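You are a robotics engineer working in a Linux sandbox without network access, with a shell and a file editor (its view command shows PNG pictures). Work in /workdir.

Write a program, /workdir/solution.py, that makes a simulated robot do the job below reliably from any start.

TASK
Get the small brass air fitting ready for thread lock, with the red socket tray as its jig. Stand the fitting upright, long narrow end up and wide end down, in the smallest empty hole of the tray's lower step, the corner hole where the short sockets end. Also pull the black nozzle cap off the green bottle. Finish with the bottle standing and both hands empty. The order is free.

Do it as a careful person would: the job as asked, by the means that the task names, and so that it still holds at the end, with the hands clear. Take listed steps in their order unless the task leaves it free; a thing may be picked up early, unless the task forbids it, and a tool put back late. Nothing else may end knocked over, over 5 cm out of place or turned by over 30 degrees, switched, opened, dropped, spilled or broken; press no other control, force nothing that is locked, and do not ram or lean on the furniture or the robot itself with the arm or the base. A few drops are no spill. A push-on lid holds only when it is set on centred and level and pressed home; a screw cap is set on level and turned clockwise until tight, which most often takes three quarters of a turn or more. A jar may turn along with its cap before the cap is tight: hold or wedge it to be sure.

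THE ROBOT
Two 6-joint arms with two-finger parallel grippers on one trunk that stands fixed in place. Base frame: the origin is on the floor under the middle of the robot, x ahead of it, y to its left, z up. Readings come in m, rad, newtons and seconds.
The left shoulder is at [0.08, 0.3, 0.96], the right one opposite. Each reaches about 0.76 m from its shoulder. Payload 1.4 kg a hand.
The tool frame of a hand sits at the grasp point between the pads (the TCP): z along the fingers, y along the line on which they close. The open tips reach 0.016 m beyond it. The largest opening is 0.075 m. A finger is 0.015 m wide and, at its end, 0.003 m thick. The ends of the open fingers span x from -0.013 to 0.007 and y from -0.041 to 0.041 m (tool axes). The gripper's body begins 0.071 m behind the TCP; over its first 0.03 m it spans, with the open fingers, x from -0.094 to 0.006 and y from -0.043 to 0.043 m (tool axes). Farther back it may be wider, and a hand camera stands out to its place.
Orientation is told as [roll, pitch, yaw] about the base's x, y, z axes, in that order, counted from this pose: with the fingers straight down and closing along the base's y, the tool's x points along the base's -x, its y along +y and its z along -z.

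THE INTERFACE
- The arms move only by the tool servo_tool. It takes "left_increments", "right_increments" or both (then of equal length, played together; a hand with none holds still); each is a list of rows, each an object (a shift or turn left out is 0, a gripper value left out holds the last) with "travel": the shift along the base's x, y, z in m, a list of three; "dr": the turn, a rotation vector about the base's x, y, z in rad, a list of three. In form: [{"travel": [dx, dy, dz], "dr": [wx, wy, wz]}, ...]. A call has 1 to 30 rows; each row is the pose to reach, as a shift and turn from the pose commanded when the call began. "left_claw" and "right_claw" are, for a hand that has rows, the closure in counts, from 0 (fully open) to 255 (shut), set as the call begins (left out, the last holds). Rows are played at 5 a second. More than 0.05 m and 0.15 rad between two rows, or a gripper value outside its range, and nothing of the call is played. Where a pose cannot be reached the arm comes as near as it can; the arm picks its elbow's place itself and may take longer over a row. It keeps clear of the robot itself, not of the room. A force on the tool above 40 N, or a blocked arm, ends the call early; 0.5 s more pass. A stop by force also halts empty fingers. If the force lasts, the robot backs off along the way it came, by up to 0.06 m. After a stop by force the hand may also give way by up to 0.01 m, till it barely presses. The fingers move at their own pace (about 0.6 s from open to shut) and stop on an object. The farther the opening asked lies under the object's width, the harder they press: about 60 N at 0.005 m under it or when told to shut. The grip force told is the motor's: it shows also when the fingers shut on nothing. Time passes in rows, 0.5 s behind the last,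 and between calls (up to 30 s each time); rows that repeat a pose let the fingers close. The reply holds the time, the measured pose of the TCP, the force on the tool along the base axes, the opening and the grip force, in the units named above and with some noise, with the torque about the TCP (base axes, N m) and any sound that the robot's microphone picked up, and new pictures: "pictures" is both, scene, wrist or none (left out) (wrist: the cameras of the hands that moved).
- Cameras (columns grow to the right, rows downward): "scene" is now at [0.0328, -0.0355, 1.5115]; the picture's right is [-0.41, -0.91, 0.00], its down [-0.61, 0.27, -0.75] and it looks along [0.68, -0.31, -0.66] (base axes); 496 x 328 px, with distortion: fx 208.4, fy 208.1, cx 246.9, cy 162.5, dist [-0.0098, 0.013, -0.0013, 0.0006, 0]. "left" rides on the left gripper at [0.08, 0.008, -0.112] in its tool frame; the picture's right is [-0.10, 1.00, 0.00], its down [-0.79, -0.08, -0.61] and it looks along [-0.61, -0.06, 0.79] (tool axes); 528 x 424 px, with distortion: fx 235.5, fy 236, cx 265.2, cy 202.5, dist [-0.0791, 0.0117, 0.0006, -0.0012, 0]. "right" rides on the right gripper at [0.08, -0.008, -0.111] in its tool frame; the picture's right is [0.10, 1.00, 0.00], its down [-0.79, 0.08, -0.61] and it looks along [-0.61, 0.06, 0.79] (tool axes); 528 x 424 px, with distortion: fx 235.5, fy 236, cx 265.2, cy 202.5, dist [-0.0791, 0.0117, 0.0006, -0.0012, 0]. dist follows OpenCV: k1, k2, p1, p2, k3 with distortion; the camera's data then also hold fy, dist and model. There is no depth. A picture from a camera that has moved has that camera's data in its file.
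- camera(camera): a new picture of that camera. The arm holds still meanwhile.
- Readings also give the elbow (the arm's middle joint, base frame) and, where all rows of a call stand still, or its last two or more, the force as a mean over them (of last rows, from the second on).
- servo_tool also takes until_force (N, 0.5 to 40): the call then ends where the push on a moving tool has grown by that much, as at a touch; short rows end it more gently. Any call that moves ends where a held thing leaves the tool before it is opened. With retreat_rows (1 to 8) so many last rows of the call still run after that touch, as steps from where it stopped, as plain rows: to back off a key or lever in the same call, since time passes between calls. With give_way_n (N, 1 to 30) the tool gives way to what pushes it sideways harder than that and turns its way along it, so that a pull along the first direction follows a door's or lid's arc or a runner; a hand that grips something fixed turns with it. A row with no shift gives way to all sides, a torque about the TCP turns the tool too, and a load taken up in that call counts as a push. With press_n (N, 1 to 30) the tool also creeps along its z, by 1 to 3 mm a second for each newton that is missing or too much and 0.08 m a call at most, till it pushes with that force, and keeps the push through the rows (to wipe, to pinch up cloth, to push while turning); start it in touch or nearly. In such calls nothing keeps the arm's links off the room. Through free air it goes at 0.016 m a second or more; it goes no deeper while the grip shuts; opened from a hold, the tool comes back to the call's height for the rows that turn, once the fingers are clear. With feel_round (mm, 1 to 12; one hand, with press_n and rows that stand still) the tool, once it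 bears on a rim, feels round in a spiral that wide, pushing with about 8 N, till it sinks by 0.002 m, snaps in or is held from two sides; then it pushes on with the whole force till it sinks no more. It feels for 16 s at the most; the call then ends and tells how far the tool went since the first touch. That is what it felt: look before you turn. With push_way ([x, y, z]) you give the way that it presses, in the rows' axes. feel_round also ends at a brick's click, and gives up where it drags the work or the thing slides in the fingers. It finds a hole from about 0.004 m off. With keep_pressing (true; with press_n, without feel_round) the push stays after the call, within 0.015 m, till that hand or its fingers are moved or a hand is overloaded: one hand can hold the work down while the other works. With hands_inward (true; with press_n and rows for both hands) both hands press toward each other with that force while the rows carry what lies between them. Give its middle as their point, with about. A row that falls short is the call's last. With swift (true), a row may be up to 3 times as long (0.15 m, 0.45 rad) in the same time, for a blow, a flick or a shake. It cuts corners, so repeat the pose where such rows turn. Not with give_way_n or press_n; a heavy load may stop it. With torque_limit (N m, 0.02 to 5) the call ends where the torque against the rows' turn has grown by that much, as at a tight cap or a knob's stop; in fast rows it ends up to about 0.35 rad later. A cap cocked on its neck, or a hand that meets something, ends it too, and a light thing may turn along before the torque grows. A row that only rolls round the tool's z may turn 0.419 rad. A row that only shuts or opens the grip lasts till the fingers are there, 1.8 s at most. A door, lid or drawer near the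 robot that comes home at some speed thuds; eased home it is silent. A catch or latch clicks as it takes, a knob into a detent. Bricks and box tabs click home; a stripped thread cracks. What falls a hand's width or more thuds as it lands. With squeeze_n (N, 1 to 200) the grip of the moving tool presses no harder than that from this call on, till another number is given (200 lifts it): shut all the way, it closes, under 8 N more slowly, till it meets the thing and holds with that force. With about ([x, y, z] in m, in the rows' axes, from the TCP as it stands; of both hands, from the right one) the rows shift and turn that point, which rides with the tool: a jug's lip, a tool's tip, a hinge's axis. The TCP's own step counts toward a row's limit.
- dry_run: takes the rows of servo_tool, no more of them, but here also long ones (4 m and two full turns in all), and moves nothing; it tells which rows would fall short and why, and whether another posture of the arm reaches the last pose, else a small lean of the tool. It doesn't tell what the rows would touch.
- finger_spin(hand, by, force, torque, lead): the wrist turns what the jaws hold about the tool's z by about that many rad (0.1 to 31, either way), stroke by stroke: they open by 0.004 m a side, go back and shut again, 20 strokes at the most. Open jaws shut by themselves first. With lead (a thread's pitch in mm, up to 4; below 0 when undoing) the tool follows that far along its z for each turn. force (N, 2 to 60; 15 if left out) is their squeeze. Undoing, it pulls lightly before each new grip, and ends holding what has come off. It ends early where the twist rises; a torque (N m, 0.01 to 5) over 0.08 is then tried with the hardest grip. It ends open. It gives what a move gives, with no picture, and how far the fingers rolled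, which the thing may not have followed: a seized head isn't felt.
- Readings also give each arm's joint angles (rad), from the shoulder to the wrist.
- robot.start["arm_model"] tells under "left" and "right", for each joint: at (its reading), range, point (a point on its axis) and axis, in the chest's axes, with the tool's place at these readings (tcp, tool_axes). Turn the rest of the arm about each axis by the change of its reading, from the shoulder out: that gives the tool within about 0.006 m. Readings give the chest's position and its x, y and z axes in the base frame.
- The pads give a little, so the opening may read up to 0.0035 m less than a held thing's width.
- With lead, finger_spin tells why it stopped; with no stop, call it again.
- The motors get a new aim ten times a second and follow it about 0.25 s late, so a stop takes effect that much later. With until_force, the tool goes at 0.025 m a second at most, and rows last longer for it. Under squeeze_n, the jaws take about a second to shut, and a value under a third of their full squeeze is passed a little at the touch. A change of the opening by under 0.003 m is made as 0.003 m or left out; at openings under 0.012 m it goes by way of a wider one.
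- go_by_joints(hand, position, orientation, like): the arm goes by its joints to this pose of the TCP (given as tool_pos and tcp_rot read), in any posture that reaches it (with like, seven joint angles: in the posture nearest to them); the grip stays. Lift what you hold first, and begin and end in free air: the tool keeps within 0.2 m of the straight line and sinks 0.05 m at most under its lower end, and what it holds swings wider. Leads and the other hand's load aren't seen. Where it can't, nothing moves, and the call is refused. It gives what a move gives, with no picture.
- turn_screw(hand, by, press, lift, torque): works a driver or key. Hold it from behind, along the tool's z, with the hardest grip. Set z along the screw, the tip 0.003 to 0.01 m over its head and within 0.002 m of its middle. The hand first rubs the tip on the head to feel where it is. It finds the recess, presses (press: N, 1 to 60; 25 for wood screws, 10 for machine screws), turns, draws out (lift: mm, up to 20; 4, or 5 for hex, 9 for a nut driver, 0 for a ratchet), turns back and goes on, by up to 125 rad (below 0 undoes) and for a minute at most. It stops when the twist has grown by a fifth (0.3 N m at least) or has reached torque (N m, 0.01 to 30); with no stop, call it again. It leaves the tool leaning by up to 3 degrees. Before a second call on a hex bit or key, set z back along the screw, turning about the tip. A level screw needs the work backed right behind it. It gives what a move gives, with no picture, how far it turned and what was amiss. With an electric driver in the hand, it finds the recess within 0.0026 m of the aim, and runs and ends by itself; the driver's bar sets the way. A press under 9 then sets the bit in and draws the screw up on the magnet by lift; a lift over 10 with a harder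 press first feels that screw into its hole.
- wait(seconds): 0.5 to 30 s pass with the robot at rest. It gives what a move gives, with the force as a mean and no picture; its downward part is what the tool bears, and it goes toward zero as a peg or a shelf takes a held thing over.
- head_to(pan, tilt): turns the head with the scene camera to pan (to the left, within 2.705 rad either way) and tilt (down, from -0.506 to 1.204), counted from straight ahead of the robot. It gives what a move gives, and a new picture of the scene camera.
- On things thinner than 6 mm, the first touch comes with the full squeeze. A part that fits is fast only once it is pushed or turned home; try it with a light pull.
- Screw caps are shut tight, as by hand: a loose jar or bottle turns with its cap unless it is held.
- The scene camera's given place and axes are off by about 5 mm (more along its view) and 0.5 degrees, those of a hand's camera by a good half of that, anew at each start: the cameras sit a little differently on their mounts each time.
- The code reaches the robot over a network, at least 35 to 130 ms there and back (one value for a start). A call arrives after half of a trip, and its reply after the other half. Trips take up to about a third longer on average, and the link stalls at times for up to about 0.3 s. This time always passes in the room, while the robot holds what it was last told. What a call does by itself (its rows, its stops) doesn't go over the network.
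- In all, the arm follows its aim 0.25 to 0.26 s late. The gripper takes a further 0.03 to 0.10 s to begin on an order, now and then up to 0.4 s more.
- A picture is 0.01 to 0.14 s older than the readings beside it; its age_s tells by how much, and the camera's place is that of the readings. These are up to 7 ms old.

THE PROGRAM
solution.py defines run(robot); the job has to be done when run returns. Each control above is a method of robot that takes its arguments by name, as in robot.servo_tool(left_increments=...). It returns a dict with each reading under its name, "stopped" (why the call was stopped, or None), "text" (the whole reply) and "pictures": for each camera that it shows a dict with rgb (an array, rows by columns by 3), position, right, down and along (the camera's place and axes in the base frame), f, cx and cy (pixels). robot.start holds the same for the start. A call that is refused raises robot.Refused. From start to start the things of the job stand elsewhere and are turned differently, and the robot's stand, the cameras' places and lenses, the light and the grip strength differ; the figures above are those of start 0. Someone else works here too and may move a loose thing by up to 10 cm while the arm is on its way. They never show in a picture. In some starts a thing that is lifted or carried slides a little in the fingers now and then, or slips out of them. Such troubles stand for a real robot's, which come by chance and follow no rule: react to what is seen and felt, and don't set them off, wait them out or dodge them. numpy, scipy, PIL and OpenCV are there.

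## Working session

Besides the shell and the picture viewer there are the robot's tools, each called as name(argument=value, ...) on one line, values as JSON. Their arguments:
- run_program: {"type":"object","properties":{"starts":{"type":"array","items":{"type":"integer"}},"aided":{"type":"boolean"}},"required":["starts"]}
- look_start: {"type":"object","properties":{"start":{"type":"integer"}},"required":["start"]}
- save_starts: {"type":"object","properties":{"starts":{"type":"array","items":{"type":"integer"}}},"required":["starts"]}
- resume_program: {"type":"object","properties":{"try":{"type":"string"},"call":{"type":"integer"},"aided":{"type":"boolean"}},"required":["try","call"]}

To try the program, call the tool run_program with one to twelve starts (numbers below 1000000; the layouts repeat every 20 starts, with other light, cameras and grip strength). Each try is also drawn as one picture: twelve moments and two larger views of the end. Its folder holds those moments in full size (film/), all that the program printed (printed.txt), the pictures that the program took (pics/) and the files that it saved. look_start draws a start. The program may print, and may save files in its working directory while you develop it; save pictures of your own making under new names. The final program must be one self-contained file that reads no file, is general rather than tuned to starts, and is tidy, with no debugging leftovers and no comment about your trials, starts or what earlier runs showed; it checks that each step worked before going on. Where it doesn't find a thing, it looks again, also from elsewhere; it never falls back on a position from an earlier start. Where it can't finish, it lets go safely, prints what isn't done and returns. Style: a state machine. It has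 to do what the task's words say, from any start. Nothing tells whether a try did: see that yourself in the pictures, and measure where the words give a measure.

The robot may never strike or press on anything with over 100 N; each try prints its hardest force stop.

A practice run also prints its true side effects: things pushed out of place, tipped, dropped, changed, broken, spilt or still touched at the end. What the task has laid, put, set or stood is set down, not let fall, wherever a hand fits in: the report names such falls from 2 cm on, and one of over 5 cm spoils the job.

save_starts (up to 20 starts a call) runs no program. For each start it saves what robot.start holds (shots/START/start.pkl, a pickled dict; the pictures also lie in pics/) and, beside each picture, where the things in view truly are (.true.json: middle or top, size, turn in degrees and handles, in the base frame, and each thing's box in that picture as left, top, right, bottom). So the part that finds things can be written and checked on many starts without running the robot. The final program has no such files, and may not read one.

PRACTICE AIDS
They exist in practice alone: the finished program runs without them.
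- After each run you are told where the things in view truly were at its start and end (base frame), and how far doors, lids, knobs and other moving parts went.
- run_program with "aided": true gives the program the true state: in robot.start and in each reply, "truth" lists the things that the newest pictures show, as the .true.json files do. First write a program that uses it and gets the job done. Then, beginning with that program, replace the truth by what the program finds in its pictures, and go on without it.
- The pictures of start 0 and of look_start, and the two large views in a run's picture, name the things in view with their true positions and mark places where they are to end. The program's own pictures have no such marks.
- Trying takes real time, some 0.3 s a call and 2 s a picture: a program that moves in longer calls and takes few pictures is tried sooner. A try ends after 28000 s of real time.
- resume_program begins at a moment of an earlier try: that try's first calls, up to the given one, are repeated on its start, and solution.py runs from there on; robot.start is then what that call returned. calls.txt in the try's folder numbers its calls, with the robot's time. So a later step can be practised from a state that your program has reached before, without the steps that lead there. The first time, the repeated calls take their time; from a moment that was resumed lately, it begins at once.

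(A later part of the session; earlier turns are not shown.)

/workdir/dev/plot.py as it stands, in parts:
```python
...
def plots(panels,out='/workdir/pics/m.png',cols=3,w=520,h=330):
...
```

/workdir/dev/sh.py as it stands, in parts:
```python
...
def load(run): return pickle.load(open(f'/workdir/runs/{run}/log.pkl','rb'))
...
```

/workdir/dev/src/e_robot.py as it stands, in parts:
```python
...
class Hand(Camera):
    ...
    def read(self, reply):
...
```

```bash
cd /workdir/dev/src; cat h_job.py; cat ../devlog.py ../devjob.py
```

```text
# ---------------------------------------------------------------- the job

class State(Enum):
    FIND_FITTING = auto()
    REACH_FITTING = auto()
    GRIP_FITTING = auto()
    CARRY_FITTING = auto()
    INSERT_FITTING = auto()
    RELEASE_FITTING = auto()
    CHECK_FITTING = auto()
    FIND_BOTTLE = auto()
    PLAN_HANDS = auto()
    HOLD_BOTTLE = auto()
    NIP_CAP = auto()
    PULL_CAP = auto()
    SET_CAP_DOWN = auto()
    RELEASE_BOTTLE = auto()
    CHECK_BOTTLE = auto()
    DONE = auto()


class Job(Scene):
    """The state machine. Each state is the method of its name, which returns the next state."""

    MOST_VISITS = 6
    PINCH = np.array([-1, 0, 10.5]) * MM
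    PINCH_OPENING = 30 * MM
    NIP = np.array([-1, 0, 8]) * MM
    NIP_OPENING, NIP_TILT = 23 * MM, 50 * DEG
    HOLD_Z, HOLD_TILT, HOLD_SHORT = 80 * MM, 74 * DEG, 3 * MM

    def __init__(self, robot):
        super().__init__(robot)
        self.visits = Counter()
        self.open_goals = {"fitting": "the fitting does not stand in the hole", "cap": "the cap is not off the bottle",
                           "bottle": "the bottle was not seen standing"}
        self.tilt = self.pick_azimuth = self.place_azimuth = None
        self.holder = self.puller = self.hold_azimuth = self.pull_azimuth = None

    def run(self):
        state = State.FIND_FITTING
        while state is not State.DONE:
            self.visits[state] += 1
            state = getattr(self, state.name.lower())() if self.visits[state] <= self.MOST_VISITS else self.give_up(state)
        self.park()
        print("Not done: " + "; ".join(self.open_goals.values()) + "." if self.open_goals else "Done.")

    def give_up(self, state):
        self.park()
        return State.FIND_BOTTLE if state.value < State.FIND_BOTTLE.value else State.DONE

    def standing(self, thing, foot, axes):
        """The tool's pose, near these axes, that has the held thing upright with its foot at this point."""
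        axis = axes @ thing.in_hand.axes[:, 2]
        righting = rotation(unit(np.cross(axis, UP)) * np.arccos(np.clip(axis @ UP, -1, 1)))
        return placing(thing.in_hand.origin, foot, righting @ axes)

    def set_down(self, thing, place, axes):
        """Lowers a held thing till the soft arm lightly leans it on the bench, and lets go."""
        hand = thing.holder
        hand.go(self.standing(thing, place + 12 * MM * UP, axes), pace=15 * MM)
        self.picture(hand)
        hand.go(self.standing(thing, place - 6 * MM * UP, axes), pace=3 * MM, rest=2)
        for _ in range(4):
            if thing.pose.origin[2] < BENCH_Z + 1 * MM:
                break
            hand.shift(-3 * MM * UP)
        hand.relax()
        hand.set_jaws(35 * MM)
        thing.pass_to(None)
        hand.shift(45 * MM * UP, pace=10 * MM, rest=0)

    # -------- the fitting

    def pinching(self, azimuth, tilt, above=0.0, back=0.0):
        target = self.fitting.pose(FITTING_GRIP) + above * UP - back * heading(azimuth)
        return placing(self.PINCH, target, tool_axes(tilt, azimuth))

    def over_hole(self, height, back=0.0):
        foot = self.tray.pose.origin + height * UP - back * heading(self.place_azimuth)
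        return self.standing(self.fitting, foot, tool_axes(self.tilt, self.place_azimuth))

    def find_fitting(self):
        found = self.search(self.spot_fitting, skip=max(self.visits[State.FIND_FITTING] - 3, 0))
        return State.REACH_FITTING if found else State.FIND_BOTTLE

    def reach_fitting(self):
        hand = self.right
        radial = hand.arm.azimuth_to(self.fitting.pose.origin)

        def overview(azimuth):
            return [self.pinching(azimuth, 33 * DEG, 0.11, 0.06)]

        azimuth = self.best_approach(hand, overview, FULL_OPENING, self.bottle.bulk(), radial)
        hand.go(*overview(azimuth), rest=2)
        picture = self.picture(hand)
        if not self.accept(self.match(hand, picture, self.fitting), 0.7):
            return State.REACH_FITTING if self.spot_fitting(hand, picture) else State.FIND_FITTING
        self.plan_fitting(radial)
        for above, tilt in ((60 * MM, self.tilt - 8 * DEG), (25 * MM, self.tilt)):
            hand.go(self.pinching(self.pick_azimuth, tilt, above), rest=2, opening=self.PINCH_OPENING)
            if not self.sees(hand, self.fitting, 0.7):
                return State.FIND_FITTING
        return State.GRIP_FITTING

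    def plan_fitting(self, radial):
        """The fitting stays upright, so one tilt has to serve at both ends: the steepest that leaves the elbow bent."""
        def at_hole(azimuth):
            return [placing(self.PINCH, self.tray.pose(50 * MM * UP), tool_axes(self.tilt, azimuth))]

        def at_fitting(azimuth):
            return [self.pinching(azimuth, self.tilt, above) for above in (0, 30 * MM)]

        hand, facing = self.right, self.tray.yaw + 20 * DEG
        for self.tilt in np.arange(35, 54) * DEG:
            if all(hand.reaches(pose, 0.75) for pose in at_hole(facing) + at_fitting(radial)):
                break
        self.pick_azimuth = self.best_approach(hand, at_fitting, self.PINCH_OPENING, self.bottle.bulk(), radial)
        self.place_azimuth = self.best_approach(hand, at_hole, 16 * MM, self.bottle.bulk(), facing)

    def grip_fitting(self):
        hand, fitting = self.right, self.fitting
        hand.go(self.pinching(self.pick_azimuth, self.tilt, 6 * MM), pace=6 * MM)
        for _ in range(4):
            hand.settle(self.pinching(self.pick_azimuth, self.tilt), 0.8 * MM, 1 * MM, self.PINCH)
            if not self.sees(hand, fitting, 0.6):
                return State.FIND_FITTING
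            if np.linalg.norm(hand.pose(self.PINCH) - fitting.pose(FITTING_GRIP)) < 1.4 * MM:
                break
        hand.set_jaws(0)
        if not 5 * MM < hand.opening < 12 * MM:
            hand.set_jaws(self.PINCH_OPENING)
            return State.FIND_FITTING
        fitting.pass_to(hand)
        fitting.loosen(np.array([0.2, 1, 0.2]) * MM, 1 * DEG)
        self.sees_held(fitting)
        hand.shift(26 * MM * UP, pace=10 * MM)
        return State.CARRY_FITTING if self.sees_held(fitting) else State.CHECK_FITTING

    def carry_fitting(self):
        for height, back, pace in ((28 * MM, 35 * MM, 15 * MM), (27 * MM, 0, 8 * MM)):
            self.right.go(self.over_hole(height, back), pace=pace)
            if not self.sees_held(self.fitting):
                return State.CHECK_FITTING
        return State.INSERT_FITTING

    def insert_fitting(self):
        hand, fitting = self.right, self.fitting

        def foot():
            return fitting.pose.origin - self.tray.pose.origin

        for _ in range(4):
            hand.settle(self.over_hole(HOLE_RIM_Z + 5 * MM), 0.5 * MM, 1.5 * MM, fitting.in_hand.origin)
            if not self.sees_held(fitting):
                return State.CHECK_FITTING
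            if np.hypot(*foot()[:2]) < 0.6 * MM:
                break
        for step in range(14):
            goal = self.over_hole(foot()[2] - 2.5 * MM)
            hand.nudge(Pose(hand.pose.origin + goal(fitting.in_hand.origin) - fitting.pose.origin, goal.axes))
            if foot()[2] < HOLE_RIM_Z - 6 * MM:
                hand.shift((HOLE_FLOOR_Z - foot()[2] - 1 * MM) * UP, pace=2 * MM)
                return State.RELEASE_FITTING
            if step % 2 and foot()[2] > HOLE_RIM_Z - 2 * MM and not self.sees_held(fitting):
                return State.CHECK_FITTING
        hand.go(self.over_hole(28 * MM), pace=5 * MM)
        return State.CARRY_FITTING

    def release_fitting(self):
        self.right.relax()
        self.right.set_jaws(17 * MM)
        self.right.shift(30 * MM * UP - 10 * MM * heading(self.place_azimuth), pace=8 * MM)
        return State.CHECK_FITTING

    def check_fitting(self):
        """Seated, only the fitting's head shows, at a known height over the hole."""
        hand, fitting = self.right, self.fitting
        fitting.forget()
        hand.shift(15 * MM * UP, opening=self.PINCH_OPENING)
        for above, back in ((65 * MM, 10 * MM), (75 * MM, 40 * MM)):
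            target = self.tray.pose(above * UP) - back * heading(self.place_azimuth)
            hand.go(placing(self.PINCH, target, tool_axes(self.tilt, self.place_azimuth)), pace=15 * MM, rest=2)
            picture = self.picture(hand)
            fitting.shape = FITTING_HEAD
            fitting.put(self.tray.pose.shifted(HOLE_FLOOR_Z * UP), np.array([1, 1, 0.7]) * MM, np.array([2, 2, 0]) * DEG)
            seated = self.accept(self.match(hand, picture, fitting), 0.6)
            fitting.shape = FITTING
            if seated:
                del self.open_goals["fitting"]
                return State.FIND_BOTTLE
            fitting.forget()
        return State.FIND_FITTING

    # -------- the bottle

    def viewing(self, azimuth):
        return Pose(self.bottle.pose.origin + 0.185 * UP - 0.14 * heading(azimuth), tool_axes(47 * DEG, azimuth))

    def holding(self, azimuth, back=0.0, above=0.0):
        place = self.bottle.pose.origin + (self.HOLD_Z + above) * UP - (self.HOLD_SHORT + back) * heading(azimuth)
        return Pose(place, tool_axes(self.HOLD_TILT, azimuth))

    def nipping(self, azimuth, back=0.0, above=0.0):
        target = self.bottle.pose(CAP_SEAT + CAP_GRIP) + above * UP - back * heading(azimuth)
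        return placing(self.NIP, target, tool_axes(self.NIP_TILT, azimuth))

    def from_the_side(self, hand):
        return hand.arm.azimuth_to(self.bottle.pose.origin) - self.outward(hand) * 20 * DEG

    def find_bottle(self):
        found = self.search(self.spot_bottle, skip=max(self.visits[State.FIND_BOTTLE] - 3, 0))
        return State.PLAN_HANDS if found else State.DONE

    def plan_hands(self):
        """Both hands have a look. Then one is to hold the bottle and the other to pull, from far enough apart."""
        self.right.go(self.viewing(self.from_the_side(self.right)), rest=2)
        if not self.turn_bottle(self.right, self.picture(self.right), self.bottle.pose.origin):
            return State.FIND_BOTTLE
        self.left.go(self.viewing(self.from_the_side(self.left)), rest=2)
        if not self.sees(self.left, self.bottle):
            return State.FIND_BOTTLE
        plans = []
        for holder, puller in (self.hands, self.hands[::-1]):
            holds = self.approaches(holder, lambda a: [self.holding(a), self.holding(a, 70 * MM, 20 * MM)], FULL_OPENING,
                                    self.tray.bulk() + self.fitting.bulk(), self.from_the_side(holder))
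            pulls = self.approaches(puller, lambda a: [self.nipping(a), self.nipping(a, 0, 50 * MM)], self.NIP_OPENING,
                                    [], self.from_the_side(puller))
            for hold, hold_cost in holds.items():
                askew = np.sin(2 * (hold - self.bottle.yaw)) ** 2
                for pull, pull_cost in pulls.items():
                    crowding = max(140 * DEG - abs(wrapped(hold - pull)), 0) / (20 * DEG)
                    plans.append((hold_cost + pull_cost + 0.4 * askew + crowding ** 2, holder, puller, hold, pull))
        if not plans:
            return State.FIND_BOTTLE
        _, self.holder, self.puller, self.hold_azimuth, self.pull_azimuth = min(plans, key=lambda plan: plan[0])
        return State.HOLD_BOTTLE

    def hold_bottle(self):
        hand, azimuth = self.holder, self.hold_azimuth
        self.puller.go(self.viewing(self.pull_azimuth), rest=2)
        if not self.sees(self.puller, self.bottle):
            return State.FIND_BOTTLE
        hand.go(self.viewing(azimuth), rest=0)
        for back, above, pace in ((90 * MM, 30 * MM, 25 * MM), (45 * MM, 8 * MM, 12 * MM)):
            hand.go(self.holding(azimuth, back, above), pace=pace, rest=2)
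            if not self.sees(hand, self.bottle):
                return State.FIND_BOTTLE
        hand.go(self.holding(azimuth, 0, 3 * MM), pace=10 * MM)
        for _ in range(2):
            hand.settle(self.holding(azimuth), 1 * MM, 2 * MM)
            if not self.sees(hand, self.bottle):
                return State.FIND_BOTTLE
        hand.set_jaws(0, rest=8, squeeze_n=30)
        self.bottle.loosen(np.array([2, 2, 0]) * MM, np.array([1, 1, 10]) * DEG)
        if hand.opening > 20 * MM and self.sees(hand, self.bottle):
            return State.NIP_CAP
        return State.RELEASE_BOTTLE

    def nip_cap(self):
        hand, azimuth = self.puller, self.pull_azimuth
        hand.go(self.nipping(azimuth, 45 * MM, 20 * MM), rest=2, opening=40 * MM)
        self.sees(hand, self.bottle)
        hand.go(self.nipping(azimuth, 22 * MM, 8 * MM), pace=8 * MM, rest=2, opening=self.NIP_OPENING)
        self.sees(hand, self.bottle)
        hand.settle(self.nipping(azimuth, 18 * MM, 5 * MM), 1.5 * MM, 3 * MM, self.NIP)
        hand.shift(self.nipping(azimuth)(self.NIP) - hand.pose(self.NIP), pace=5 * MM)
        hand.settle(self.nipping(azimuth), 1 * MM, 2 * MM, self.NIP)
        self.sees(hand, self.bottle)
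        hand.settle(self.nipping(azimuth), 1 * MM, 2 * MM, self.NIP)
        hand.set_jaws(0, squeeze_n=200)
        if 1.5 * MM < hand.opening < 16 * MM:
            return State.PULL_CAP
        hand.set_jaws(self.NIP_OPENING)
        return State.NIP_CAP

    def pull_cap(self):
        """The puller draws up bit by bit while the holder keeps the bottle down on the bench."""
        holder, puller = self.holder, self.puller
        self.cap.put(self.bottle.pose.shifted(CAP_SEAT), np.full(3, 1 * MM), np.full(3, 1 * DEG))
        self.cap.pass_to(puller)
        nipped = puller.read_pose.origin
        for _ in range(18):
            holder.lean(-1.5 * UP)
            puller.shift((nipped - puller.read_pose.origin) * [1, 1, 0] + 4 * MM * UP, rest=0)
            if puller.read_pose.origin[2] - nipped[2] > 20 * MM or "pop" in str(puller.reply.get("heard")):
                break
        holder.read(puller.reply)
        holder.relax()
        puller.command(Pose(nipped + 52 * MM * UP, puller.commanded.axes), pace=10 * MM, rest=2)
        self.picture(puller)
        self.picture(holder)
        del self.open_goals["cap"]
        self.bottle.shape = BARE_BOTTLE
        return State.SET_CAP_DOWN

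    def set_cap_down(self):
        """The cap goes on the free strip before the tray, on the puller's side of the bottle."""
        hand = self.puller
        along = self.tray.pose.inverse()(self.bottle.pose.origin)[1] + self.outward(hand) * 0.14
        place = self.tray.pose([-0.16, along, 0])

        def at_place(azimuth):
            return [self.standing(self.cap, place + z * UP, tool_axes(self.NIP_TILT, azimuth)) for z in (0, 0.16)]

        obstacles = self.bottle.bulk() + self.tray.bulk() + self.holder.solids()
        azimuth = self.best_approach(hand, at_place, 35 * MM, obstacles, hand.arm.azimuth_to(place))
        hand.shift(-50 * MM * heading(self.pull_azimuth), pace=15 * MM, rest=0)
        hand.go(at_place(azimuth)[1], pace=20 * MM)
        self.picture(hand)
        self.set_down(self.cap, place, tool_axes(self.NIP_TILT, azimuth))
        self.park(hand)
        return State.RELEASE_BOTTLE

    def release_bottle(self):
        hand = self.holder
        hand.relax()
        hand.set_jaws(FULL_OPENING)
        hand.shift(-45 * MM * heading(self.hold_azimuth) + 15 * MM * UP, pace=8 * MM)
        return State.FIND_BOTTLE if "cap" in self.open_goals else State.CHECK_BOTTLE

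    def check_bottle(self):
        if self.search(self.spot_bottle):
            del self.open_goals["bottle"]
        return State.DONE


def run(robot):
    Job(robot).run()


# ======================= development only
import pickle
np.set_printoptions(precision=3, suppress=True, linewidth=200)
LOG, SHOTS, TRUTH = [], [], {}
class Logged:
    Refused = Exception
    def __init__(s, robot):
        s.robot = robot; s.start = robot.start; s.Refused = robot.Refused; s.note('start', {}, robot.start)
    def note(s, name, kw, r):
        for t in r.get('truth', []): TRUTH[t['name']] = t
        LOG.append((name, kw, r))
        if r.get('stopped') or any('reach' in k for k in r): print('   !!', len(LOG)-1, r.get('stopped'), [k for k in r if 'reach' in k])
        for k in r:
            if 'sound' in k or 'heard' in k: print('   !!', len(LOG)-1, k, r[k])
    def __getattr__(s, name):
        def call(**kw):
            r = getattr(s.robot, name)(**kw); s.note(name, kw, r); return r
        return call
def tr(name, key='centre'):
    return np.array(TRUTH[name][key], float) if name in TRUTH else np.full(3, np.nan)
def mm(v): return np.round(np.asarray(v) * 1e3, 1)
def hole_true(): return tr('red tray front row 1/4 hole', 'top') - [0, 0, 0.004]
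def dump(): pickle.dump((LOG, SHOTS), open('log.pkl', 'wb'))
import time
NAMES = ('tray', 'fitting', 'bottle', 'cap')
def rel(name): return tr(name) - hole_true()
class DevJob(Job):
    def match(s, camera, picture, thing):
        m = super().match(camera, picture, thing); m.what = (camera, picture, [n for n in NAMES if getattr(s, n) is thing][0]); return m
    def accept(s, m, least_support=0.45):
        good = super().accept(m, least_support)
        camera, picture, name = m.what; call = len(LOG) - 1; mean = s.belief.mean
        out = f'  {call} {camera.name[0]} {name} {"ok" if good else "NO"} n{m.count} s{m.support:.2f} u{m.surprise:.1f} b{m.blur:.1f}'
        T = {'fitting': ('brass air fitting', 0.0135), 'bottle': ('thread lock bottle', 0.075), 'cap': ('nozzle cap', 0.025)}.get(name)
        th = getattr(s, name)
        if T and s.tray.anchor and T[0] in TRUTH:
            est = th.pose([0, 0, T[1]]) - s.tray.pose.origin
            out += f' est {mm(est)} err {mm(est - rel(T[0]))} tilt {np.arccos(min(1,th.pose.axes[2,2]))/DEG:.1f}/{TRUTH[T[0]].get("tilt")}'
            if name == 'bottle': out += f' dyaw {wrapped(th.yaw - TRUTH[T[0]]["yaw"] * DEG, np.pi) / DEG:.0f}'
            if th.holder: out += f' inhand {mm(th.in_hand(th.grip))} w {mm(th.holder.opening)}'
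        print(out)
        use = mean if good else m.mean
        e = camera.eye_for(use, picture).inverse(); P = lambda p: ((e * p).origin, (e * p).axes)
        shot = dict(call=call, side=camera.name, tag=name + (' ok' if good else ' NO') + f' {m.support:.2f}', name=name, shapes={n: getattr(s, n).shape is FITTING_HEAD or getattr(s, n).shape is BARE_BOTTLE for n in NAMES},
                    opening=getattr(camera, 'opening', 0), good=good, mean=mean.copy(), **{n: P(getattr(s, n).pose_for(use)) for n in NAMES if getattr(s, n).anchor})
        if camera is not s.head: shot['hand'] = P(camera.pose_for(use))
        SHOTS.append(shot)
        return good
def traced(name):
    def state(s):
        print(f'{name.upper()} call {len(LOG)} t {LOG[-1][2].get("t")} cpu {time.process_time():.0f}')
        nxt = getattr(Job, name)(s)
        if name == 'reach_fitting' and s.tilt: print(f'  plan tilt {s.tilt/DEG:.0f} pick {s.pick_azimuth/DEG:.0f} place {s.place_azimuth/DEG:.0f}')
        if name == 'plan_hands' and s.holder: print(f'  plan holder {s.holder.name} {s.hold_azimuth/DEG:.0f} pull {s.pull_azimuth/DEG:.0f} yaw {s.bottle.yaw/DEG%180:.0f}')
        return nxt
    return state
for _st in State:
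    if _st is not State.DONE: setattr(DevJob, _st.name.lower(), traced(_st.name.lower()))
def run(robot):
    import io, sys, traceback
    robot = Logged(robot); real = sys.stdout; sys.stdout = buf = io.StringIO()
    try: DevJob(robot).run()
    except Exception: print(traceback.format_exc())
    finally:
        sys.stdout = real; open('trace.txt', 'w').write(buf.getvalue())
        for n, kw, r in LOG:
            for p in (r.get('pictures') or {}).values(): p['rgb'] = np.asarray(p['rgb'], np.uint8)
        dump()
        lines = buf.getvalue().splitlines()
        print(' '.join(l.split()[0][:4] + l.split()[0].split('_')[-1][:1].lower() for l in lines if ' call ' in l and l[0].isupper()), '|', lines[-1] if not lines[-1] == '' else lines[-2])
```

```bash
cd /workdir/dev; cat ex9.py; cat plot.py
```

```text
def run(robot):
    robot=Logged(robot); s=Scene(robot); s.park(s.right); h=s.right; D=[]
    for place,tilt in (([0.68,-0.40,0.96],50),([0.52,-0.40,0.96],35)):
        h.go(Pose(np.array(place)+[0,0,0.06],tool_axes(tilt*DEG,0))); h.go(Pose(place,tool_axes(tilt*DEG,0)))
        qc=h.arm.inverse(h.commanded,h.joints)[0]
        for j,step in ((0,1.5e-3),(1,-3.5e-3),(2,-4e-3),(3,-4e-3),(4,4e-3)):
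            for sg,n in ((1,12),(-1,20),(1,8)):
                for k in range(n):
                    qc=qc+np.eye(6)[j]*step*sg
                    h.command(h.arm.forward(qc),rest=0); D.append((tilt,j,qc.copy(),h.joints.copy(),h.read_pose.origin,h.commanded.origin))
        h.go(Pose(np.array(place)+[0,0,0.06],tool_axes(tilt*DEG,0)))
    pickle.dump(D,open('d.pkl','wb'))
import numpy as np,cv2
def plots(panels,out='/workdir/pics/m.png',cols=3,w=520,h=330):
    rows=(len(panels)+cols-1)//cols
    im=np.full((rows*h,cols*w,3),255,np.uint8)
    C=[(200,0,0),(0,0,220),(0,150,0),(150,0,150),(0,140,200),(90,90,90)]
    for k,(title,curves) in enumerate(panels):
        ox,oy=(k%cols)*w,(k//cols)*h
        xs=np.concatenate([c[0] for c in curves]);ys=np.concatenate([c[1] for c in curves])
        x0,x1,y0,y1=xs.min(),xs.max()+1e-9,ys.min(),ys.max()+1e-9
        f=lambda x,y:np.int32(np.c_[ox+55+(x-x0)/(x1-x0)*(w-70),oy+h-25-(y-y0)/(y1-y0)*(h-50)])
        for t in np.linspace(0,1,5):
            y=y0+t*(y1-y0);p=f(np.array([x0,x1]),np.array([y,y]));cv2.line(im,p[0],p[1],(220,220,220));cv2.putText(im,'%.3g'%y,(ox+2,p[0,1]),0,0.4,(0,0,0))
            x=x0+t*(x1-x0);p=f(np.array([x]),np.array([y0]));cv2.putText(im,'%.3g'%x,(p[0,0]-15,oy+h-8),0,0.4,(0,0,0))
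        for i,c in enumerate(curves):
            p=f(np.asarray(c[0]),np.asarray(c[1]))
            if len(c)<3: cv2.polylines(im,[p],False,C[i%6])
            for q in p: cv2.circle(im,q,2,C[i%6],-1)
        cv2.putText(im,title,(ox+60,oy+15),0,0.5,(0,0,0))
    cv2.imwrite(out,im)
```

```bash
cd /workdir/dev; cat > jr.py <<'E'
import pickle,numpy as np
from plot import plots
D=pickle.load(open('../runs/012_start13/d.pkl','rb'))
P=[]
for tilt in (50,35):
  for j in range(5):
    d=[x for x in D if x[0]==tilt and x[1]==j]
    qc=np.array([x[2] for x in d]);q=np.array([x[3] for x in d]);p=np.array([x[4] for x in d])
    k=np.arange(len(d))
    P.append((f'tilt{tilt} j{j} cmd(blue) read(red) mrad',[(k,(qc[:,j]-qc[0,j])*1e3),(k,(q[:,j]-qc[0,j])*1e3)]))
    P.append((f'pos xyz mm',[(k,(p[:,i]-p[0,i])*1e3) for i in range(3)]))
plots(P,cols=4,w=420,h=250)
E
python3 jr.py
```

```text
(no output)
```

View /workdir/pics/m.png

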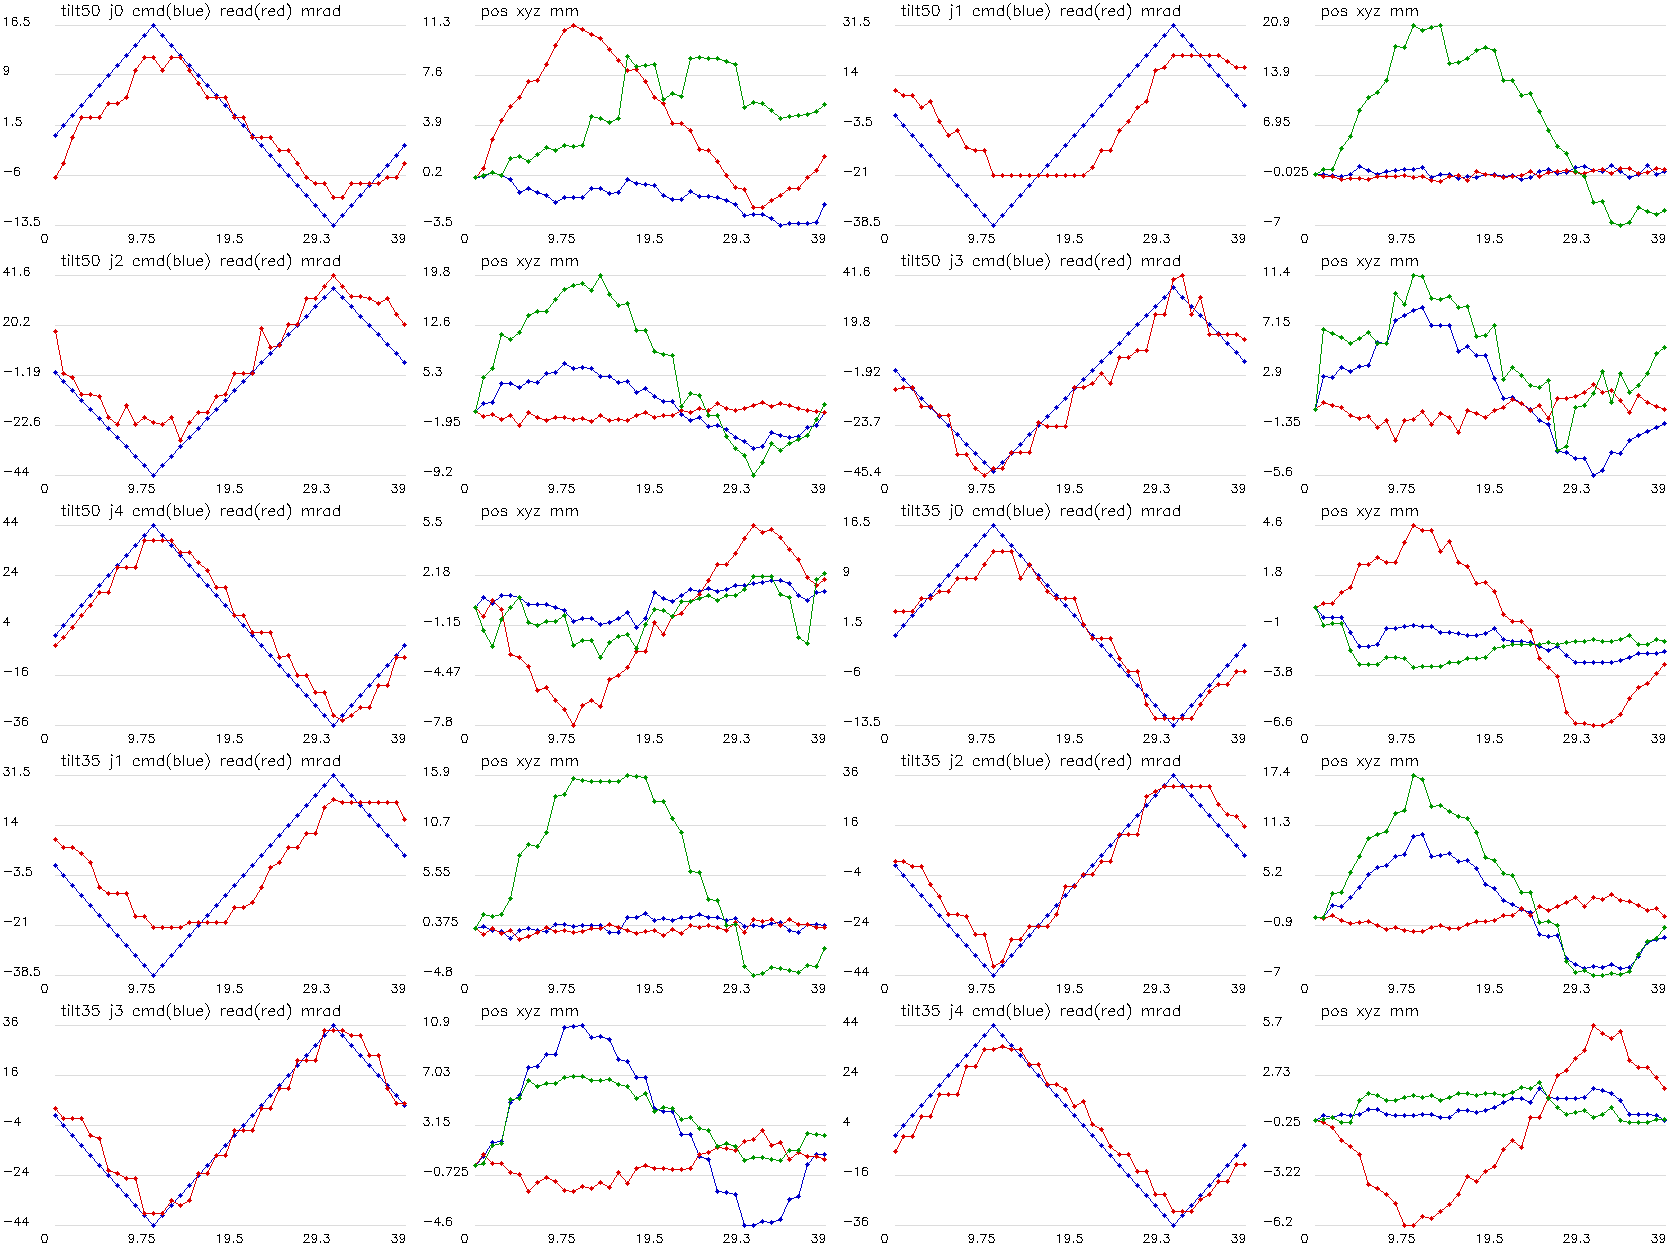

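```bash
cd /workdir; cat dev/sh.py; grep -v " tray ok" runs/011_start5/trace.txt | head -60 | cut -c1-190; python3 - <<'E'
import pickle
L,S=pickle.load(open('/workdir/runs/011_start5/log.pkl','rb'))
print(len(L),len(S))
for t in L[30][2]['truth']: print(t)
E
```

```text
from core import *
import sys
def load(run): return pickle.load(open(f'/workdir/runs/{run}/log.pkl','rb'))
def pic_of(LOG,s):
    p=Picture(LOG[s['call']][2]['pictures'][s['side']])
    return p.balanced(Head.ROOM_TINT) if s['side']=='scene' else p.balanced(Hand.GRIPPER_TINT,Hand.GRIPPER_IN_PICTURE)
def last_shots(SHOTS):
    d={}
    for s in SHOTS: d[s['call']]=s
    return d
def poses(s): return {k:Pose(*s[k]) for k in ('tray','fitting','bottle','cap','hand') if k in s}
def hid_of(s):
    P=poses(s)
    if 'hand' not in P: return []
    fs=finger_shape(s['opening']); return contours([P['hand'](p) for p in fs.parts+fs.clutter])
def tile(LOG,s,centre,w,h,z,draw=('fitting','bottle','tray','cap','hand'),tag=''):
    pic=pic_of(LOG,s); P=poses(s); hid=hid_of(s); items=[]
    for k,sh,lk in (('tray',TRAY,red_look),('fitting',FITTING_HEAD if s['shapes']['fitting'] else FITTING,brass_look),('bottle',BARE_BOTTLE if s['shapes']['bottle'] else BOTTLE,bottle_look),('cap',CAP,bottle_look)):
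        if k in P and k in draw: items.append((sh,P[k],hid,lk))
    if 'hand' in P and 'hand' in draw: items.append((finger_shape(s['opening']),P['hand'],[],dark_look))
    c=pic.centre if centre not in P else pic.project(P[centre]({'fitting':[0,0,.013],'bottle':[0,0,.08],'cap':[0,0,.025]}.get(centre,[0,0,0])))
    return label(overlay(pic,items,(c[0]-w,c[1]-h,c[0]+w,c[1]+h),z,flip=s['side']!='scene'),f"{tag} {s['call']} {s['tag']}")
if __name__=='__main__':
    # sh.py centre w h zoom cols draw run:call,call ...
    centre,w,h,z,cols,draw=sys.argv[1],int(sys.argv[2]),int(sys.argv[3]),float(sys.argv[4]),int(sys.argv[5]),sys.argv[6]
    draw=[k for k in ('fitting','bottle','tray','cap','hand') if k[0] in draw]; ims=[]
    for a in sys.argv[7:]:
        run,calls=a.split(':'); LOG,SHOTS=load(run); L=last_shots(SHOTS)
        for c in calls.split(','): ims.append(tile(LOG,L[int(c)],centre,w,h,z,draw,run.split('start')[1]))
    sheet(ims,cols)
FIND_FITTING call 1 t 0.0 cpu 0
  8 s bottle ok n28 s0.93 u2.1 b-0.1 est [-176.1  261.6   75. ] err [ 0.9 -1.4  0. ] tilt 0.0/0 dyaw -3
REACH_FITTING call 9 t None cpu 1
  10 r fitting ok n50 s1.00 u1.0 b-0.1 est [ -90.1 -194.2   13.5] err [-1.1 -1.2  0.5] tilt 0.0/0
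  12 r fitting ok n71 s1.00 u0.4 b0.0 est [ -89.5 -194.1   13.5] err [-0.5 -1.1  0.5] tilt 0.0/0
  14 r fitting ok n84 s1.00 u0.6 b-0.1 est [ -89.2 -194.    13.5] err [-0.2 -1.   0.5] tilt 0.0/0
  plan tilt 39 pick -8 place 5
GRIP_FITTING call 15 t 23.1 cpu 2
  18 r fitting ok n88 s1.00 u0.6 b-0.1 est [ -89.1 -193.9   13.5] err [-0.1 -0.9  0.5] tilt 0.0/0
  20 r fitting ok n87 s0.99 u0.3 b-0.1 est [ -89.1 -193.9   13.5] err [-0.1 -0.9  0.5] tilt 0.0/0
  22 r fitting ok n53 s0.91 u0.3 b-0.1 est [ -89.1 -193.8   13.5] err [-0.1 -0.8  0.5] tilt 0.3/0 inhand [-0.8  0.1 10.5] w 9.0
  24 r fitting ok n51 s0.86 u0.7 b-0.1 est [ -91.4 -193.7   26.7] err [-0.4 -0.7 -0.3] tilt 1.4/1 inhand [-0.8 -0.  10.6] w 9.0
CARRY_FITTING call 25 t 34.2 cpu 3
  26 r fitting NO n32 s0.54 u1.6 b0.1 est [-34.6  -3.4  44.4] err [ 0.4  0.6 -0.6] tilt 0.5/1 inhand [-0.7  0.  10.6] w 9.0
  26 r fitting ok n40 s0.67 u1.3 b-0.3 est [-34.6  -3.8  43.6] err [ 0.4  0.2 -1.4] tilt 0.9/1 inhand [-0.2 -0.3 11.2] w 9.0
  28 r fitting ok n43 s0.72 u0.8 b0.1 est [-1.5  4.7 43.4] err [ 0.5 -0.3 -1.6] tilt 2.4/1 inhand [ 0.  -0.3 11.2] w 9.0
INSERT_FITTING call 29 t 41.6 cpu 3
  36 r fitting NO n30 s0.49 u0.9 b-0.4 est [-0.5 -0.7 31.9] err [ 0.5  0.3 -2.1] tilt 2.0/2 inhand [ 0.  -0.3 11.2] w 9.0
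  36 r fitting ok n37 s0.62 u1.4 b-0.2 est [ 1.4 -0.8 31.3] err [ 2.4  0.2 -2.7] tilt 10.1/2 inhand [-0.1 -0.4 12.2] w 9.0
  45 r fitting NO n36 s0.61 u1.1 b-0.0 est [-2.5  0.5 34.8] err [ 2.5 -0.5 -2.2] tilt 7.9/3 inhand [-0.1 -0.4 12.2] w 9.0
  45 r fitting ok n41 s0.72 u0.9 b-0.1 est [-2.3  0.8 34.1] err [ 2.7 -0.2 -2.9] tilt 11.1/3 inhand [ 0.5 -0.3 12.8] w 9.0
  54 r fitting NO n40 s0.69 u0.6 b-0.2 est [-3.2 -0.7 34.3] err [ 2.8  0.3 -3.7] tilt 10.0/4 inhand [ 0.6 -0.3 12.8] w 9.0
  54 r fitting ok n44 s0.76 u0.5 b-0.2 est [-2.6 -0.5 34.2] err [ 3.4  0.5 -3.8] tilt 7.8/4 inhand [-0.1 -0.2 13.4] w 9.0
  56 r fitting NO n42 s0.70 u0.4 b-0.0 est [-2.  -0.7 31.8] err [ 4.   0.3 -3.2] tilt 7.5/4 inhand [-0.1 -0.2 13.4] w 9.0
  56 r fitting ok n44 s0.75 u0.3 b-0.0 est [-1.5 -0.7 31.6] err [ 4.5  0.3 -3.4] tilt 6.9/4 inhand [-0.4 -0.2 13.9] w 9.0
  59 r fitting NO n39 s0.64 u0.7 b-0.1 est [-2.  -1.6 30. ] err [ 4.   0.4 -4. ] tilt 6.6/4 inhand [-0.4 -0.2 13.9] w 9.0
  59 r fitting ok n36 s0.61 u0.7 b-0.1 est [-2.  -1.4 30.1] err [ 4.   0.6 -3.9] tilt 6.1/4 inhand [-0.6 -0.1 13.9] w 9.0
   !! 72 stopped in row 27 (right hand): the arm was blocked; the commanded pose is now the measured one []
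CARRY_FITTING call 73 t 84.6 cpu 4
  74 r fitting NO n35 s0.64 u2.3 b0.1 est [-50.6 -10.1  17.8] err [ 3.4 -0.1 -4.2] tilt 4.7/12 inhand [-0.6 -0.1 13.9] w 8.7
  74 r fitting ok n51 s0.86 u1.7 b0.1 est [-50.9  -9.8  19.7] err [ 3.1  0.2 -2.3] tilt 12.7/12 inhand [-2.1  0.  12.7] w 8.7
  76 r fitting NO n36 s0.63 u1.4 b0.2 est [-15.7  -4.4  29. ] err [ 3.3  0.6 -2. ] tilt 4.0/3 inhand [-2.1  0.  12.8] w 8.7
  76 r fitting ok n37 s0.66 u0.9 b0.2 est [-15.7  -4.2  29.4] err [ 3.3  0.8 -1.6] tilt 6.1/3 inhand [-2.6  0.1 12.6] w 8.7
INSERT_FITTING call 77 t 89.6 cpu 5
  85 r fitting NO n22 s0.39 u1.9 b0.3 est [-5.  -1.  29.3] err [ 3.   1.  -1.7] tilt 3.0/2 inhand [-2.6  0.1 12.6] w 8.7
  85 r fitting ok n32 s0.56 u1.3 b0.5 est [-8.  -1.5 29.5] err [ 0.   0.5 -1.5] tilt 3.1/2 inhand [-0.3 -0.1 10.7] w 8.7
  94 r fitting NO n27 s0.47 u0.8 b0.1 est [-5.2 -0.3 28.8] err [ 0.8 -0.3 -1.2] tilt 2.2/2 inhand [-0.3 -0.1 10.7] w 8.7
  94 r fitting ok n30 s0.52 u0.7 b0.2 est [-5.  -0.3 28.9] err [ 1.  -0.3 -1.1] tilt 1.9/2 inhand [-0.5 -0.1 10.7] w 8.7
  103 r fitting NO n26 s0.46 u0.4 b0.0 est [-5.1 -0.4 29.2] err [ 0.9 -0.4 -1.8] tilt 1.5/1 inhand [-0.5 -0.1 10.7] w 8.7
  103 r fitting ok n28 s0.48 u0.5 b-0.1 est [-6.  -0.4 29.6] err [ 0.  -0.4 -1.4] tilt 3.5/1 inhand [-0.3  0.  10. ] w 8.7
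  112 r fitting NO n36 s0.62 u0.9 b-0.1 est [-4.8 -0.9 28.1] err [-0.8  0.1 -0.9] tilt 3.2/1 inhand [-0.3  0.  10. ] w 8.7
  112 r fitting ok n39 s0.65 u0.6 b-0.1 est [-3.8 -0.7 27.9] err [ 0.2  0.3 -1.1] tilt 3.7/1 inhand [-1.   0.1 10.8] w 8.7
  115 r fitting NO n32 s0.53 u1.0 b-0.1 est [-1.8 -0.9 28. ] err [ 1.2  0.1 -1. ] tilt 2.6/2 inhand [-1.   0.1 10.8] w 8.7
  115 r fitting ok n36 s0.57 u1.2 b-0.1 est [-2.4 -0.6 28.1] err [ 0.6  0.4 -0.9] tilt 9.6/2 inhand [-1.3  0.3 11.1] w 8.7
RELEASE_FITTING call 118 t 124.8 cpu 6
CHECK_FITTING call 121 t 129.2 cpu 6
  123 r fitting ok n22 s0.88 u0.5 b0.1 est [ 1.  -1.5 17.6] err [1.  0.5 0.6] tilt 0.4/0
FIND_BOTTLE call 124 t 132.2 cpu 6
  128 s bottle ok n28 s0.93 u2.1 b-0.1 est [-178.2  260.9   75. ] err [-1.2 -2.1 -0. ] tilt 0.0/0 dyaw -3
PLAN_HANDS call 129 t None cpu 7
  130 r bottle ok n78 s0.83 u3.5 b-0.0 est [-175.3  261.2   75. ] err [ 1.7 -1.8 -0. ] tilt 0.0/0 dyaw -2
  132 l bottle ok n68 s0.75 u3.4 b0.2 est [-177.6  259.3   75. ] err [-0.6 -3.7 -0. ] tilt 0.0/0 dyaw -1
  plan holder right 71 pull -69 yaw 160
HOLD_BOTTLE call 133 t 151.4 cpu 8
  134 l bottle ok n89 s0.89 u0.8 b0.2 est [-178.5  258.2   75. ] err [-1.5 -4.8 -0. ] tilt 0.0/0 dyaw -1
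  137 r bottle ok n133 s0.92 u2.2 b-0.1 est [-178.5  258.7   75. ] err [-1.5 -4.3 -0. ] tilt 0.0/0 dyaw -0
  139 r bottle ok n133 s0.83 u1.1 b-0.1 est [-178.5  258.7   75. ] err [-1.5 -4.3 -0. ] tilt 0.0/0 dyaw -0
  149 r bottle ok n102 s0.51 u4.8 b-0.8 est [-178.7  259.2   75. ] err [ -1.7 -10.8  -0. ] tilt 0.0/0 dyaw -13
  158 r bottle ok n100 s0.50 u4.8 b-0.8 est [-178.7  259.3   75. ] err [ -1.7 -10.7  -0. ] tilt 0.0/0 dyaw -13
  160 r bottle ok n141 s0.77 u2.7 b-0.1 est [-179.7  263.2   75. ] err [-0.7 -7.8 -0. ] tilt 0.4/0 dyaw 1
223 89
{'name': 'brass air fitting', 'centre': [0.635, -0.175, 0.937], 'size': [0.015, 0.013, 0.027], 'yaw': 150.0, 'tilt': 1, 'foot_top_z': [0.923, 0.951]}
{'name': 'red tray front row 1/4 hole', 'top': [0.637, -0.176, 0.904], 'size': [0.018, 0.018], 'yaw': -105.0}
{'name': 'thread lock bottle', 'centre': [0.46, 0.087, 0.975], 'size': [0.055, 0.029, 0.15], 'yaw': 161.0, 'tilt': 0, 'foot_top_z': [0.9, 1.05]}
{'name': 'short socket', 'centre': [0.643, -0.156, 0.917], 'size': [0.017, 0.017, 0.027], 'yaw': -111.0, 'tilt': 0, 'foot_top_z': [0.904, 0.931]}
{'name': 'short socket', 'centre': [0.649, -0.136, 0.917], 'size': [0.017, 0.017, 0.027], 'yaw': -131.0, 'tilt': 0, 'foot_top_z': [0.904, 0.931]}
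{'name': 'short socket', 'centre': [0.654, -0.116, 0.917], 'size': [0.017, 0.017, 0.027], 'yaw': -107.0, 'tilt': 0, 'foot_top_z': [0.904, 0.931]}
{'name': 'short socket', 'centre': [0.66, -0.095, 0.917], 'size': [0.019, 0.019, 0.027], 'yaw': -139.0, 'tilt': 0, 'foot_top_z': [0.904, 0.931]}
{'name': 'short socket', 'centre': [0.668, -0.074, 0.918], 'size': [0.021, 0.021, 0.029], 'yaw': -35.0, 'tilt': 0, 'foot_top_z': [0.904, 0.933]}
{'name': 'large drive adapter', 'centre': [0.743, -0.224, 0.922], 'size': [0.019, 0.019, 0.036], 'yaw': -62.0, 'tilt': 0, 'foot_top_z': [0.904, 0.94]}
{'name': 'short socket', 'centre': [0.751, -0.205, 0.917], 'size': [0.017, 0.017, 0.027], 'yaw': -152.0, 'tilt': 0, 'foot_top_z': [0.904, 0.931]}
{'name': 'short socket', 'centre': [0.756, -0.185, 0.917], 'size': [0.017, 0.017, 0.027], 'yaw': 16.0, 'tilt': 0, 'foot_top_z': [0.904, 0.931]}
{'name': 'small drive adapter', 'centre': [0.737, -0.245, 0.917], 'size': [0.018, 0.018, 0.026], 'yaw': -64.0, 'tilt': 0, 'foot_top_z': [0.904, 0.93]}
{'name': 'short socket', 'centre': [0.675, -0.05, 0.918], 'size': [0.023, 0.023, 0.029], 'yaw': -109.0, 'tilt': 0, 'foot_top_z': [0.904, 0.933]}
{'name': 'short socket', 'centre': [0.762, -0.163, 0.917], 'size': [0.017, 0.017, 0.027], 'yaw': 66.0, 'tilt': 0, 'foot_top_z': [0.904, 0.931]}
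{'name': 'short socket', 'centre': [0.767, -0.143, 0.917], 'size': [0.017, 0.017, 0.027], 'yaw': -142.0, 'tilt': 0, 'foot_top_z': [0.904, 0.931]}
{'name': 'short socket', 'centre': [0.773, -0.122, 0.917], 'size': [0.019, 0.019, 0.027], 'yaw': 36.0, 'tilt': 0, 'foot_top_z': [0.904, 0.931]}
```

```bash
cd /workdir/dev; cat core.py; cat shapefit.py; python3 sh.py fitting 60 55 4.5 3 ft 011_start5:24,28,36 011_start0:22,26,28
```

```text
import glob,pickle
for f in sorted(glob.glob('/workdir/dev/src/*.py')): exec(compile(open(f).read(),f,'exec'))
from PIL import Image
np.set_printoptions(precision=4,suppress=True,linewidth=170)
def overlay(picture,items,box=None,z=3,flip=True):
    """items: (shape,pose in camera frame,hiding,look or None)"""
    im=cv2.resize(np.uint8(picture.rgb),None,fx=z,fy=z,interpolation=cv2.INTER_CUBIC)
    for shape,pose,hiding,look in items:
        P,N=outline(picture,shape,pose,hiding,2.5)
        if not len(P): continue
        px=picture.project(P); ok=np.ones(len(P),bool)
        if look:
            off,ok=find_edges(*look(picture.rgb),px,N,2); ok&=np.abs(off)<1.1
        for p,o in zip(px,ok): cv2.circle(im,tuple(np.int32(((p+.5)*z-.5).round())),1,(0,255,0) if o else (0,255,255),-1)
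    if box is not None:
        b=np.int32(np.array(box)*z); im=np.pad(im,((600,600),(600,600),(0,0)))[b[1]+600:b[3]+600,b[0]+600:b[2]+600]
    return im[::-1,::-1].copy() if flip else im
def sheet(ims,cols,out='/workdir/pics/m.png'):
    h=max(i.shape[0] for i in ims);w=max(i.shape[1] for i in ims)
    M=np.zeros((h*((len(ims)+cols-1)//cols),w*cols,3),np.uint8)
    for k,i in enumerate(ims): M[k//cols*h:k//cols*h+i.shape[0],k%cols*w:k%cols*w+i.shape[1]]=i
    Image.fromarray(M).save(out)
def label(im,t): cv2.putText(im,t,(3,14),0,0.5,(255,255,0),1); return im
def truth(rep,name):
    for t in rep.get('truth',[]):
        if t['name']==name: return t
def read_pose(r,side): return Pose(r[side+'_tool_pos'],Rotation.from_euler('xyz',r[side+'_tcp_rot']).as_matrix()@FINGERS_DOWN)
from core import *
import sys
what=sys.argv[1]
def sdist(pic,parts,pin):
    d=[]
    for part in parts:
        c=pinhole(part[hull(part)]); a=unit(np.roll(c,-1,0)-c); o=pin[:,None]-c
        d.append((o[...,0]*a[:,1]-o[...,1]*a[:,0]).max(1))
    return np.min(d,0)*pic.focal[0]
def undist(pic,px):
    K=np.array([[pic.focal[0],0,pic.centre[0]],[0,pic.focal[1],pic.centre[1]],[0,0,1]])
    return cv2.undistortPointsIter(px[:,None].astype(float),K,np.array(pic.distortion),None,None,(3,30,1e-9))[:,0]
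def slabe(e,*profile):
    angle = np.linspace(0, 2 * np.pi, 28, endpoint=False)
    x, y = (np.sign(v) * np.abs(v) ** e for v in (np.cos(angle), np.sin(angle)))
    return np.vstack([np.c_[a * x, b * y, np.full(len(angle), z)] for a, b, z in profile]) * MM
if what=='fit':
    z0=np.array([7.5,8.3,4.5,13,3.5,15.3,4.5,17.5,4.9,21,4.6,24.5,3.9,27.]); look=brass_look; col=5
    def shape(z): return Shape([turned((z[0],0),(z[0],z[1]),corners=6),turned((z[2],8),(z[2],z[3]),(z[4],z[5]+.2)),turned((z[4],z[5]-.2),(z[6],z[7]),(z[8],z[9]),(z[10],z[11]),(z[12],z[13]))])
    sz=np.array([1,1,.5,.5,.5,.5,.5,.3,.5,.3,.5,.3,.5,1])
else:
    z0=np.array([.55,27.5,14.5,88,24,13.5,96,12,10,102,12.3,106,114,11,121,7.2,123,6.8,134,4,136,2.1,164,25,12]); look=bottle_look; col=7
    def shape(z): return Shape([slabe(z[0],(z[23],z[24],0),(z[1],z[2],4),(z[1],z[2],z[3]),(z[4],z[5],z[6]),(z[7],z[8],z[9])),turned((z[13],z[12]),(z[13],z[14]),(z[15],z[16])),turned((z[15],z[14]),(z[17],z[18]),(z[19],z[20])),turned((z[19],z[18]),(z[19],z[20]),(z[21],z[22]))],clutter=[turned((13.5,105),(13.5,114))])
    sz=np.r_[.2,np.full(24,2.)]
D=[]
for ri,run in enumerate(sys.argv[2:]):
    d=pickle.load(open(f'off_{run}.pkl','rb')); last=d[-1]
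    for e in d:
        k,pic,eye,hid,hole,fp,tp,bp=e
        rel=last[6].inverse()*last[col]   # thing in the final tray frame
        rel=Pose(rotation(15*DEG*UP)@(last[col].origin-last[6].origin),rotation(15*DEG*UP)@last[col].axes)
        pose=eye*tp*rel
        if pic.shows(pose(shape(z0).middle),-30) and np.linalg.norm(pose.origin)<(0.22 if what=='fit' else 0.36): D.append((pic,pose,[eye(x) for x in hid],2*ri+(k=='left'),ri))
print(len(D)); nr=len(sys.argv[2:])
z=z0.copy(); S=np.zeros((len(D),2)); B=np.full(2*nr,0.2); Y=np.zeros(nr)
def posed(i,S,Y):
    p=D[i][1]; return Pose(p.origin+np.r_[S[i],0]*MM,p.axes@rotation(Y[D[i][4]]*DEG*UP))
for it,reach in enumerate((7,5,3,2.5,2,2)):
    E=[]
    for i,(pic,pose,hid,c,ri) in enumerate(D):
        P,N=outline(pic,shape(z),posed(i,S,Y),hid,1.5); px=pic.project(P)
        if len(P)<5: E.append(np.zeros((0,2))); continue
        off,ok=find_edges(*look(pic.rgb),px,N,reach); E.append(undist(pic,(px+N*off[:,None])[ok]) if ok.any() else np.zeros((0,2)))
    def unpack(x): return x[:len(z)],x[len(z):len(z)+S.size].reshape(-1,2),x[-3*nr:-nr],x[-nr:]
    def res(x):
        zz,SS,BB,YY=unpack(x); sh=shape(zz)
        return np.concatenate([sdist(D[i][0],map(posed(i,SS,YY),sh.parts),E[i])-BB[D[i][3]] for i in range(len(D)) if len(E[i])]+[(zz-z0)/sz*.5,SS.ravel()/1.0*.5,(BB-.2)/.3*.5,YY/10*.5])
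    x=np.r_[z,S.ravel(),B,Y]
    for _ in range(2):
        r=res(x);J=np.array([(res(x+1e-2*e)-r)/1e-2 for e in np.eye(len(x))]).T; w=1/(1+(r/(reach/4))**2); w[-len(x):]=1
        x=x-np.linalg.solve(J.T@(J*w[:,None]),J.T@(w*r))
    z,S,B,Y=unpack(x); print(z.round(2),B.round(2),Y.round(1),'mad',np.median(abs(r)).round(3))
print(S.round(1).T)
ims=[]
for i,(pic,pose,hid,c,ri) in enumerate(D):
    p=posed(i,S,Y); c=pic.project(p(shape(z).middle)); w,hh,zm={'fit':(30,45,4),'bot':(70,130,2)}[what]
    ims.append(overlay(pic,[(shape(z),p,hid,look)],(c[0]-w,c[1]-hh,c[0]+w,c[1]+hh),zm))
sheet(ims[:14] if what=='fit' else ims[-12:],7 if what=='fit' else 6,f'/workdir/pics/{what}.png')Traceback (most recent call last):
  File "/workdir/dev/sh.py", line 29, in <module>
    for c in calls.split(','): ims.append(tile(LOG,L[int(c)],centre,w,h,z,draw,run.split('start')[1]))
                                                   ~^^^^^^^^
KeyError: 22
```

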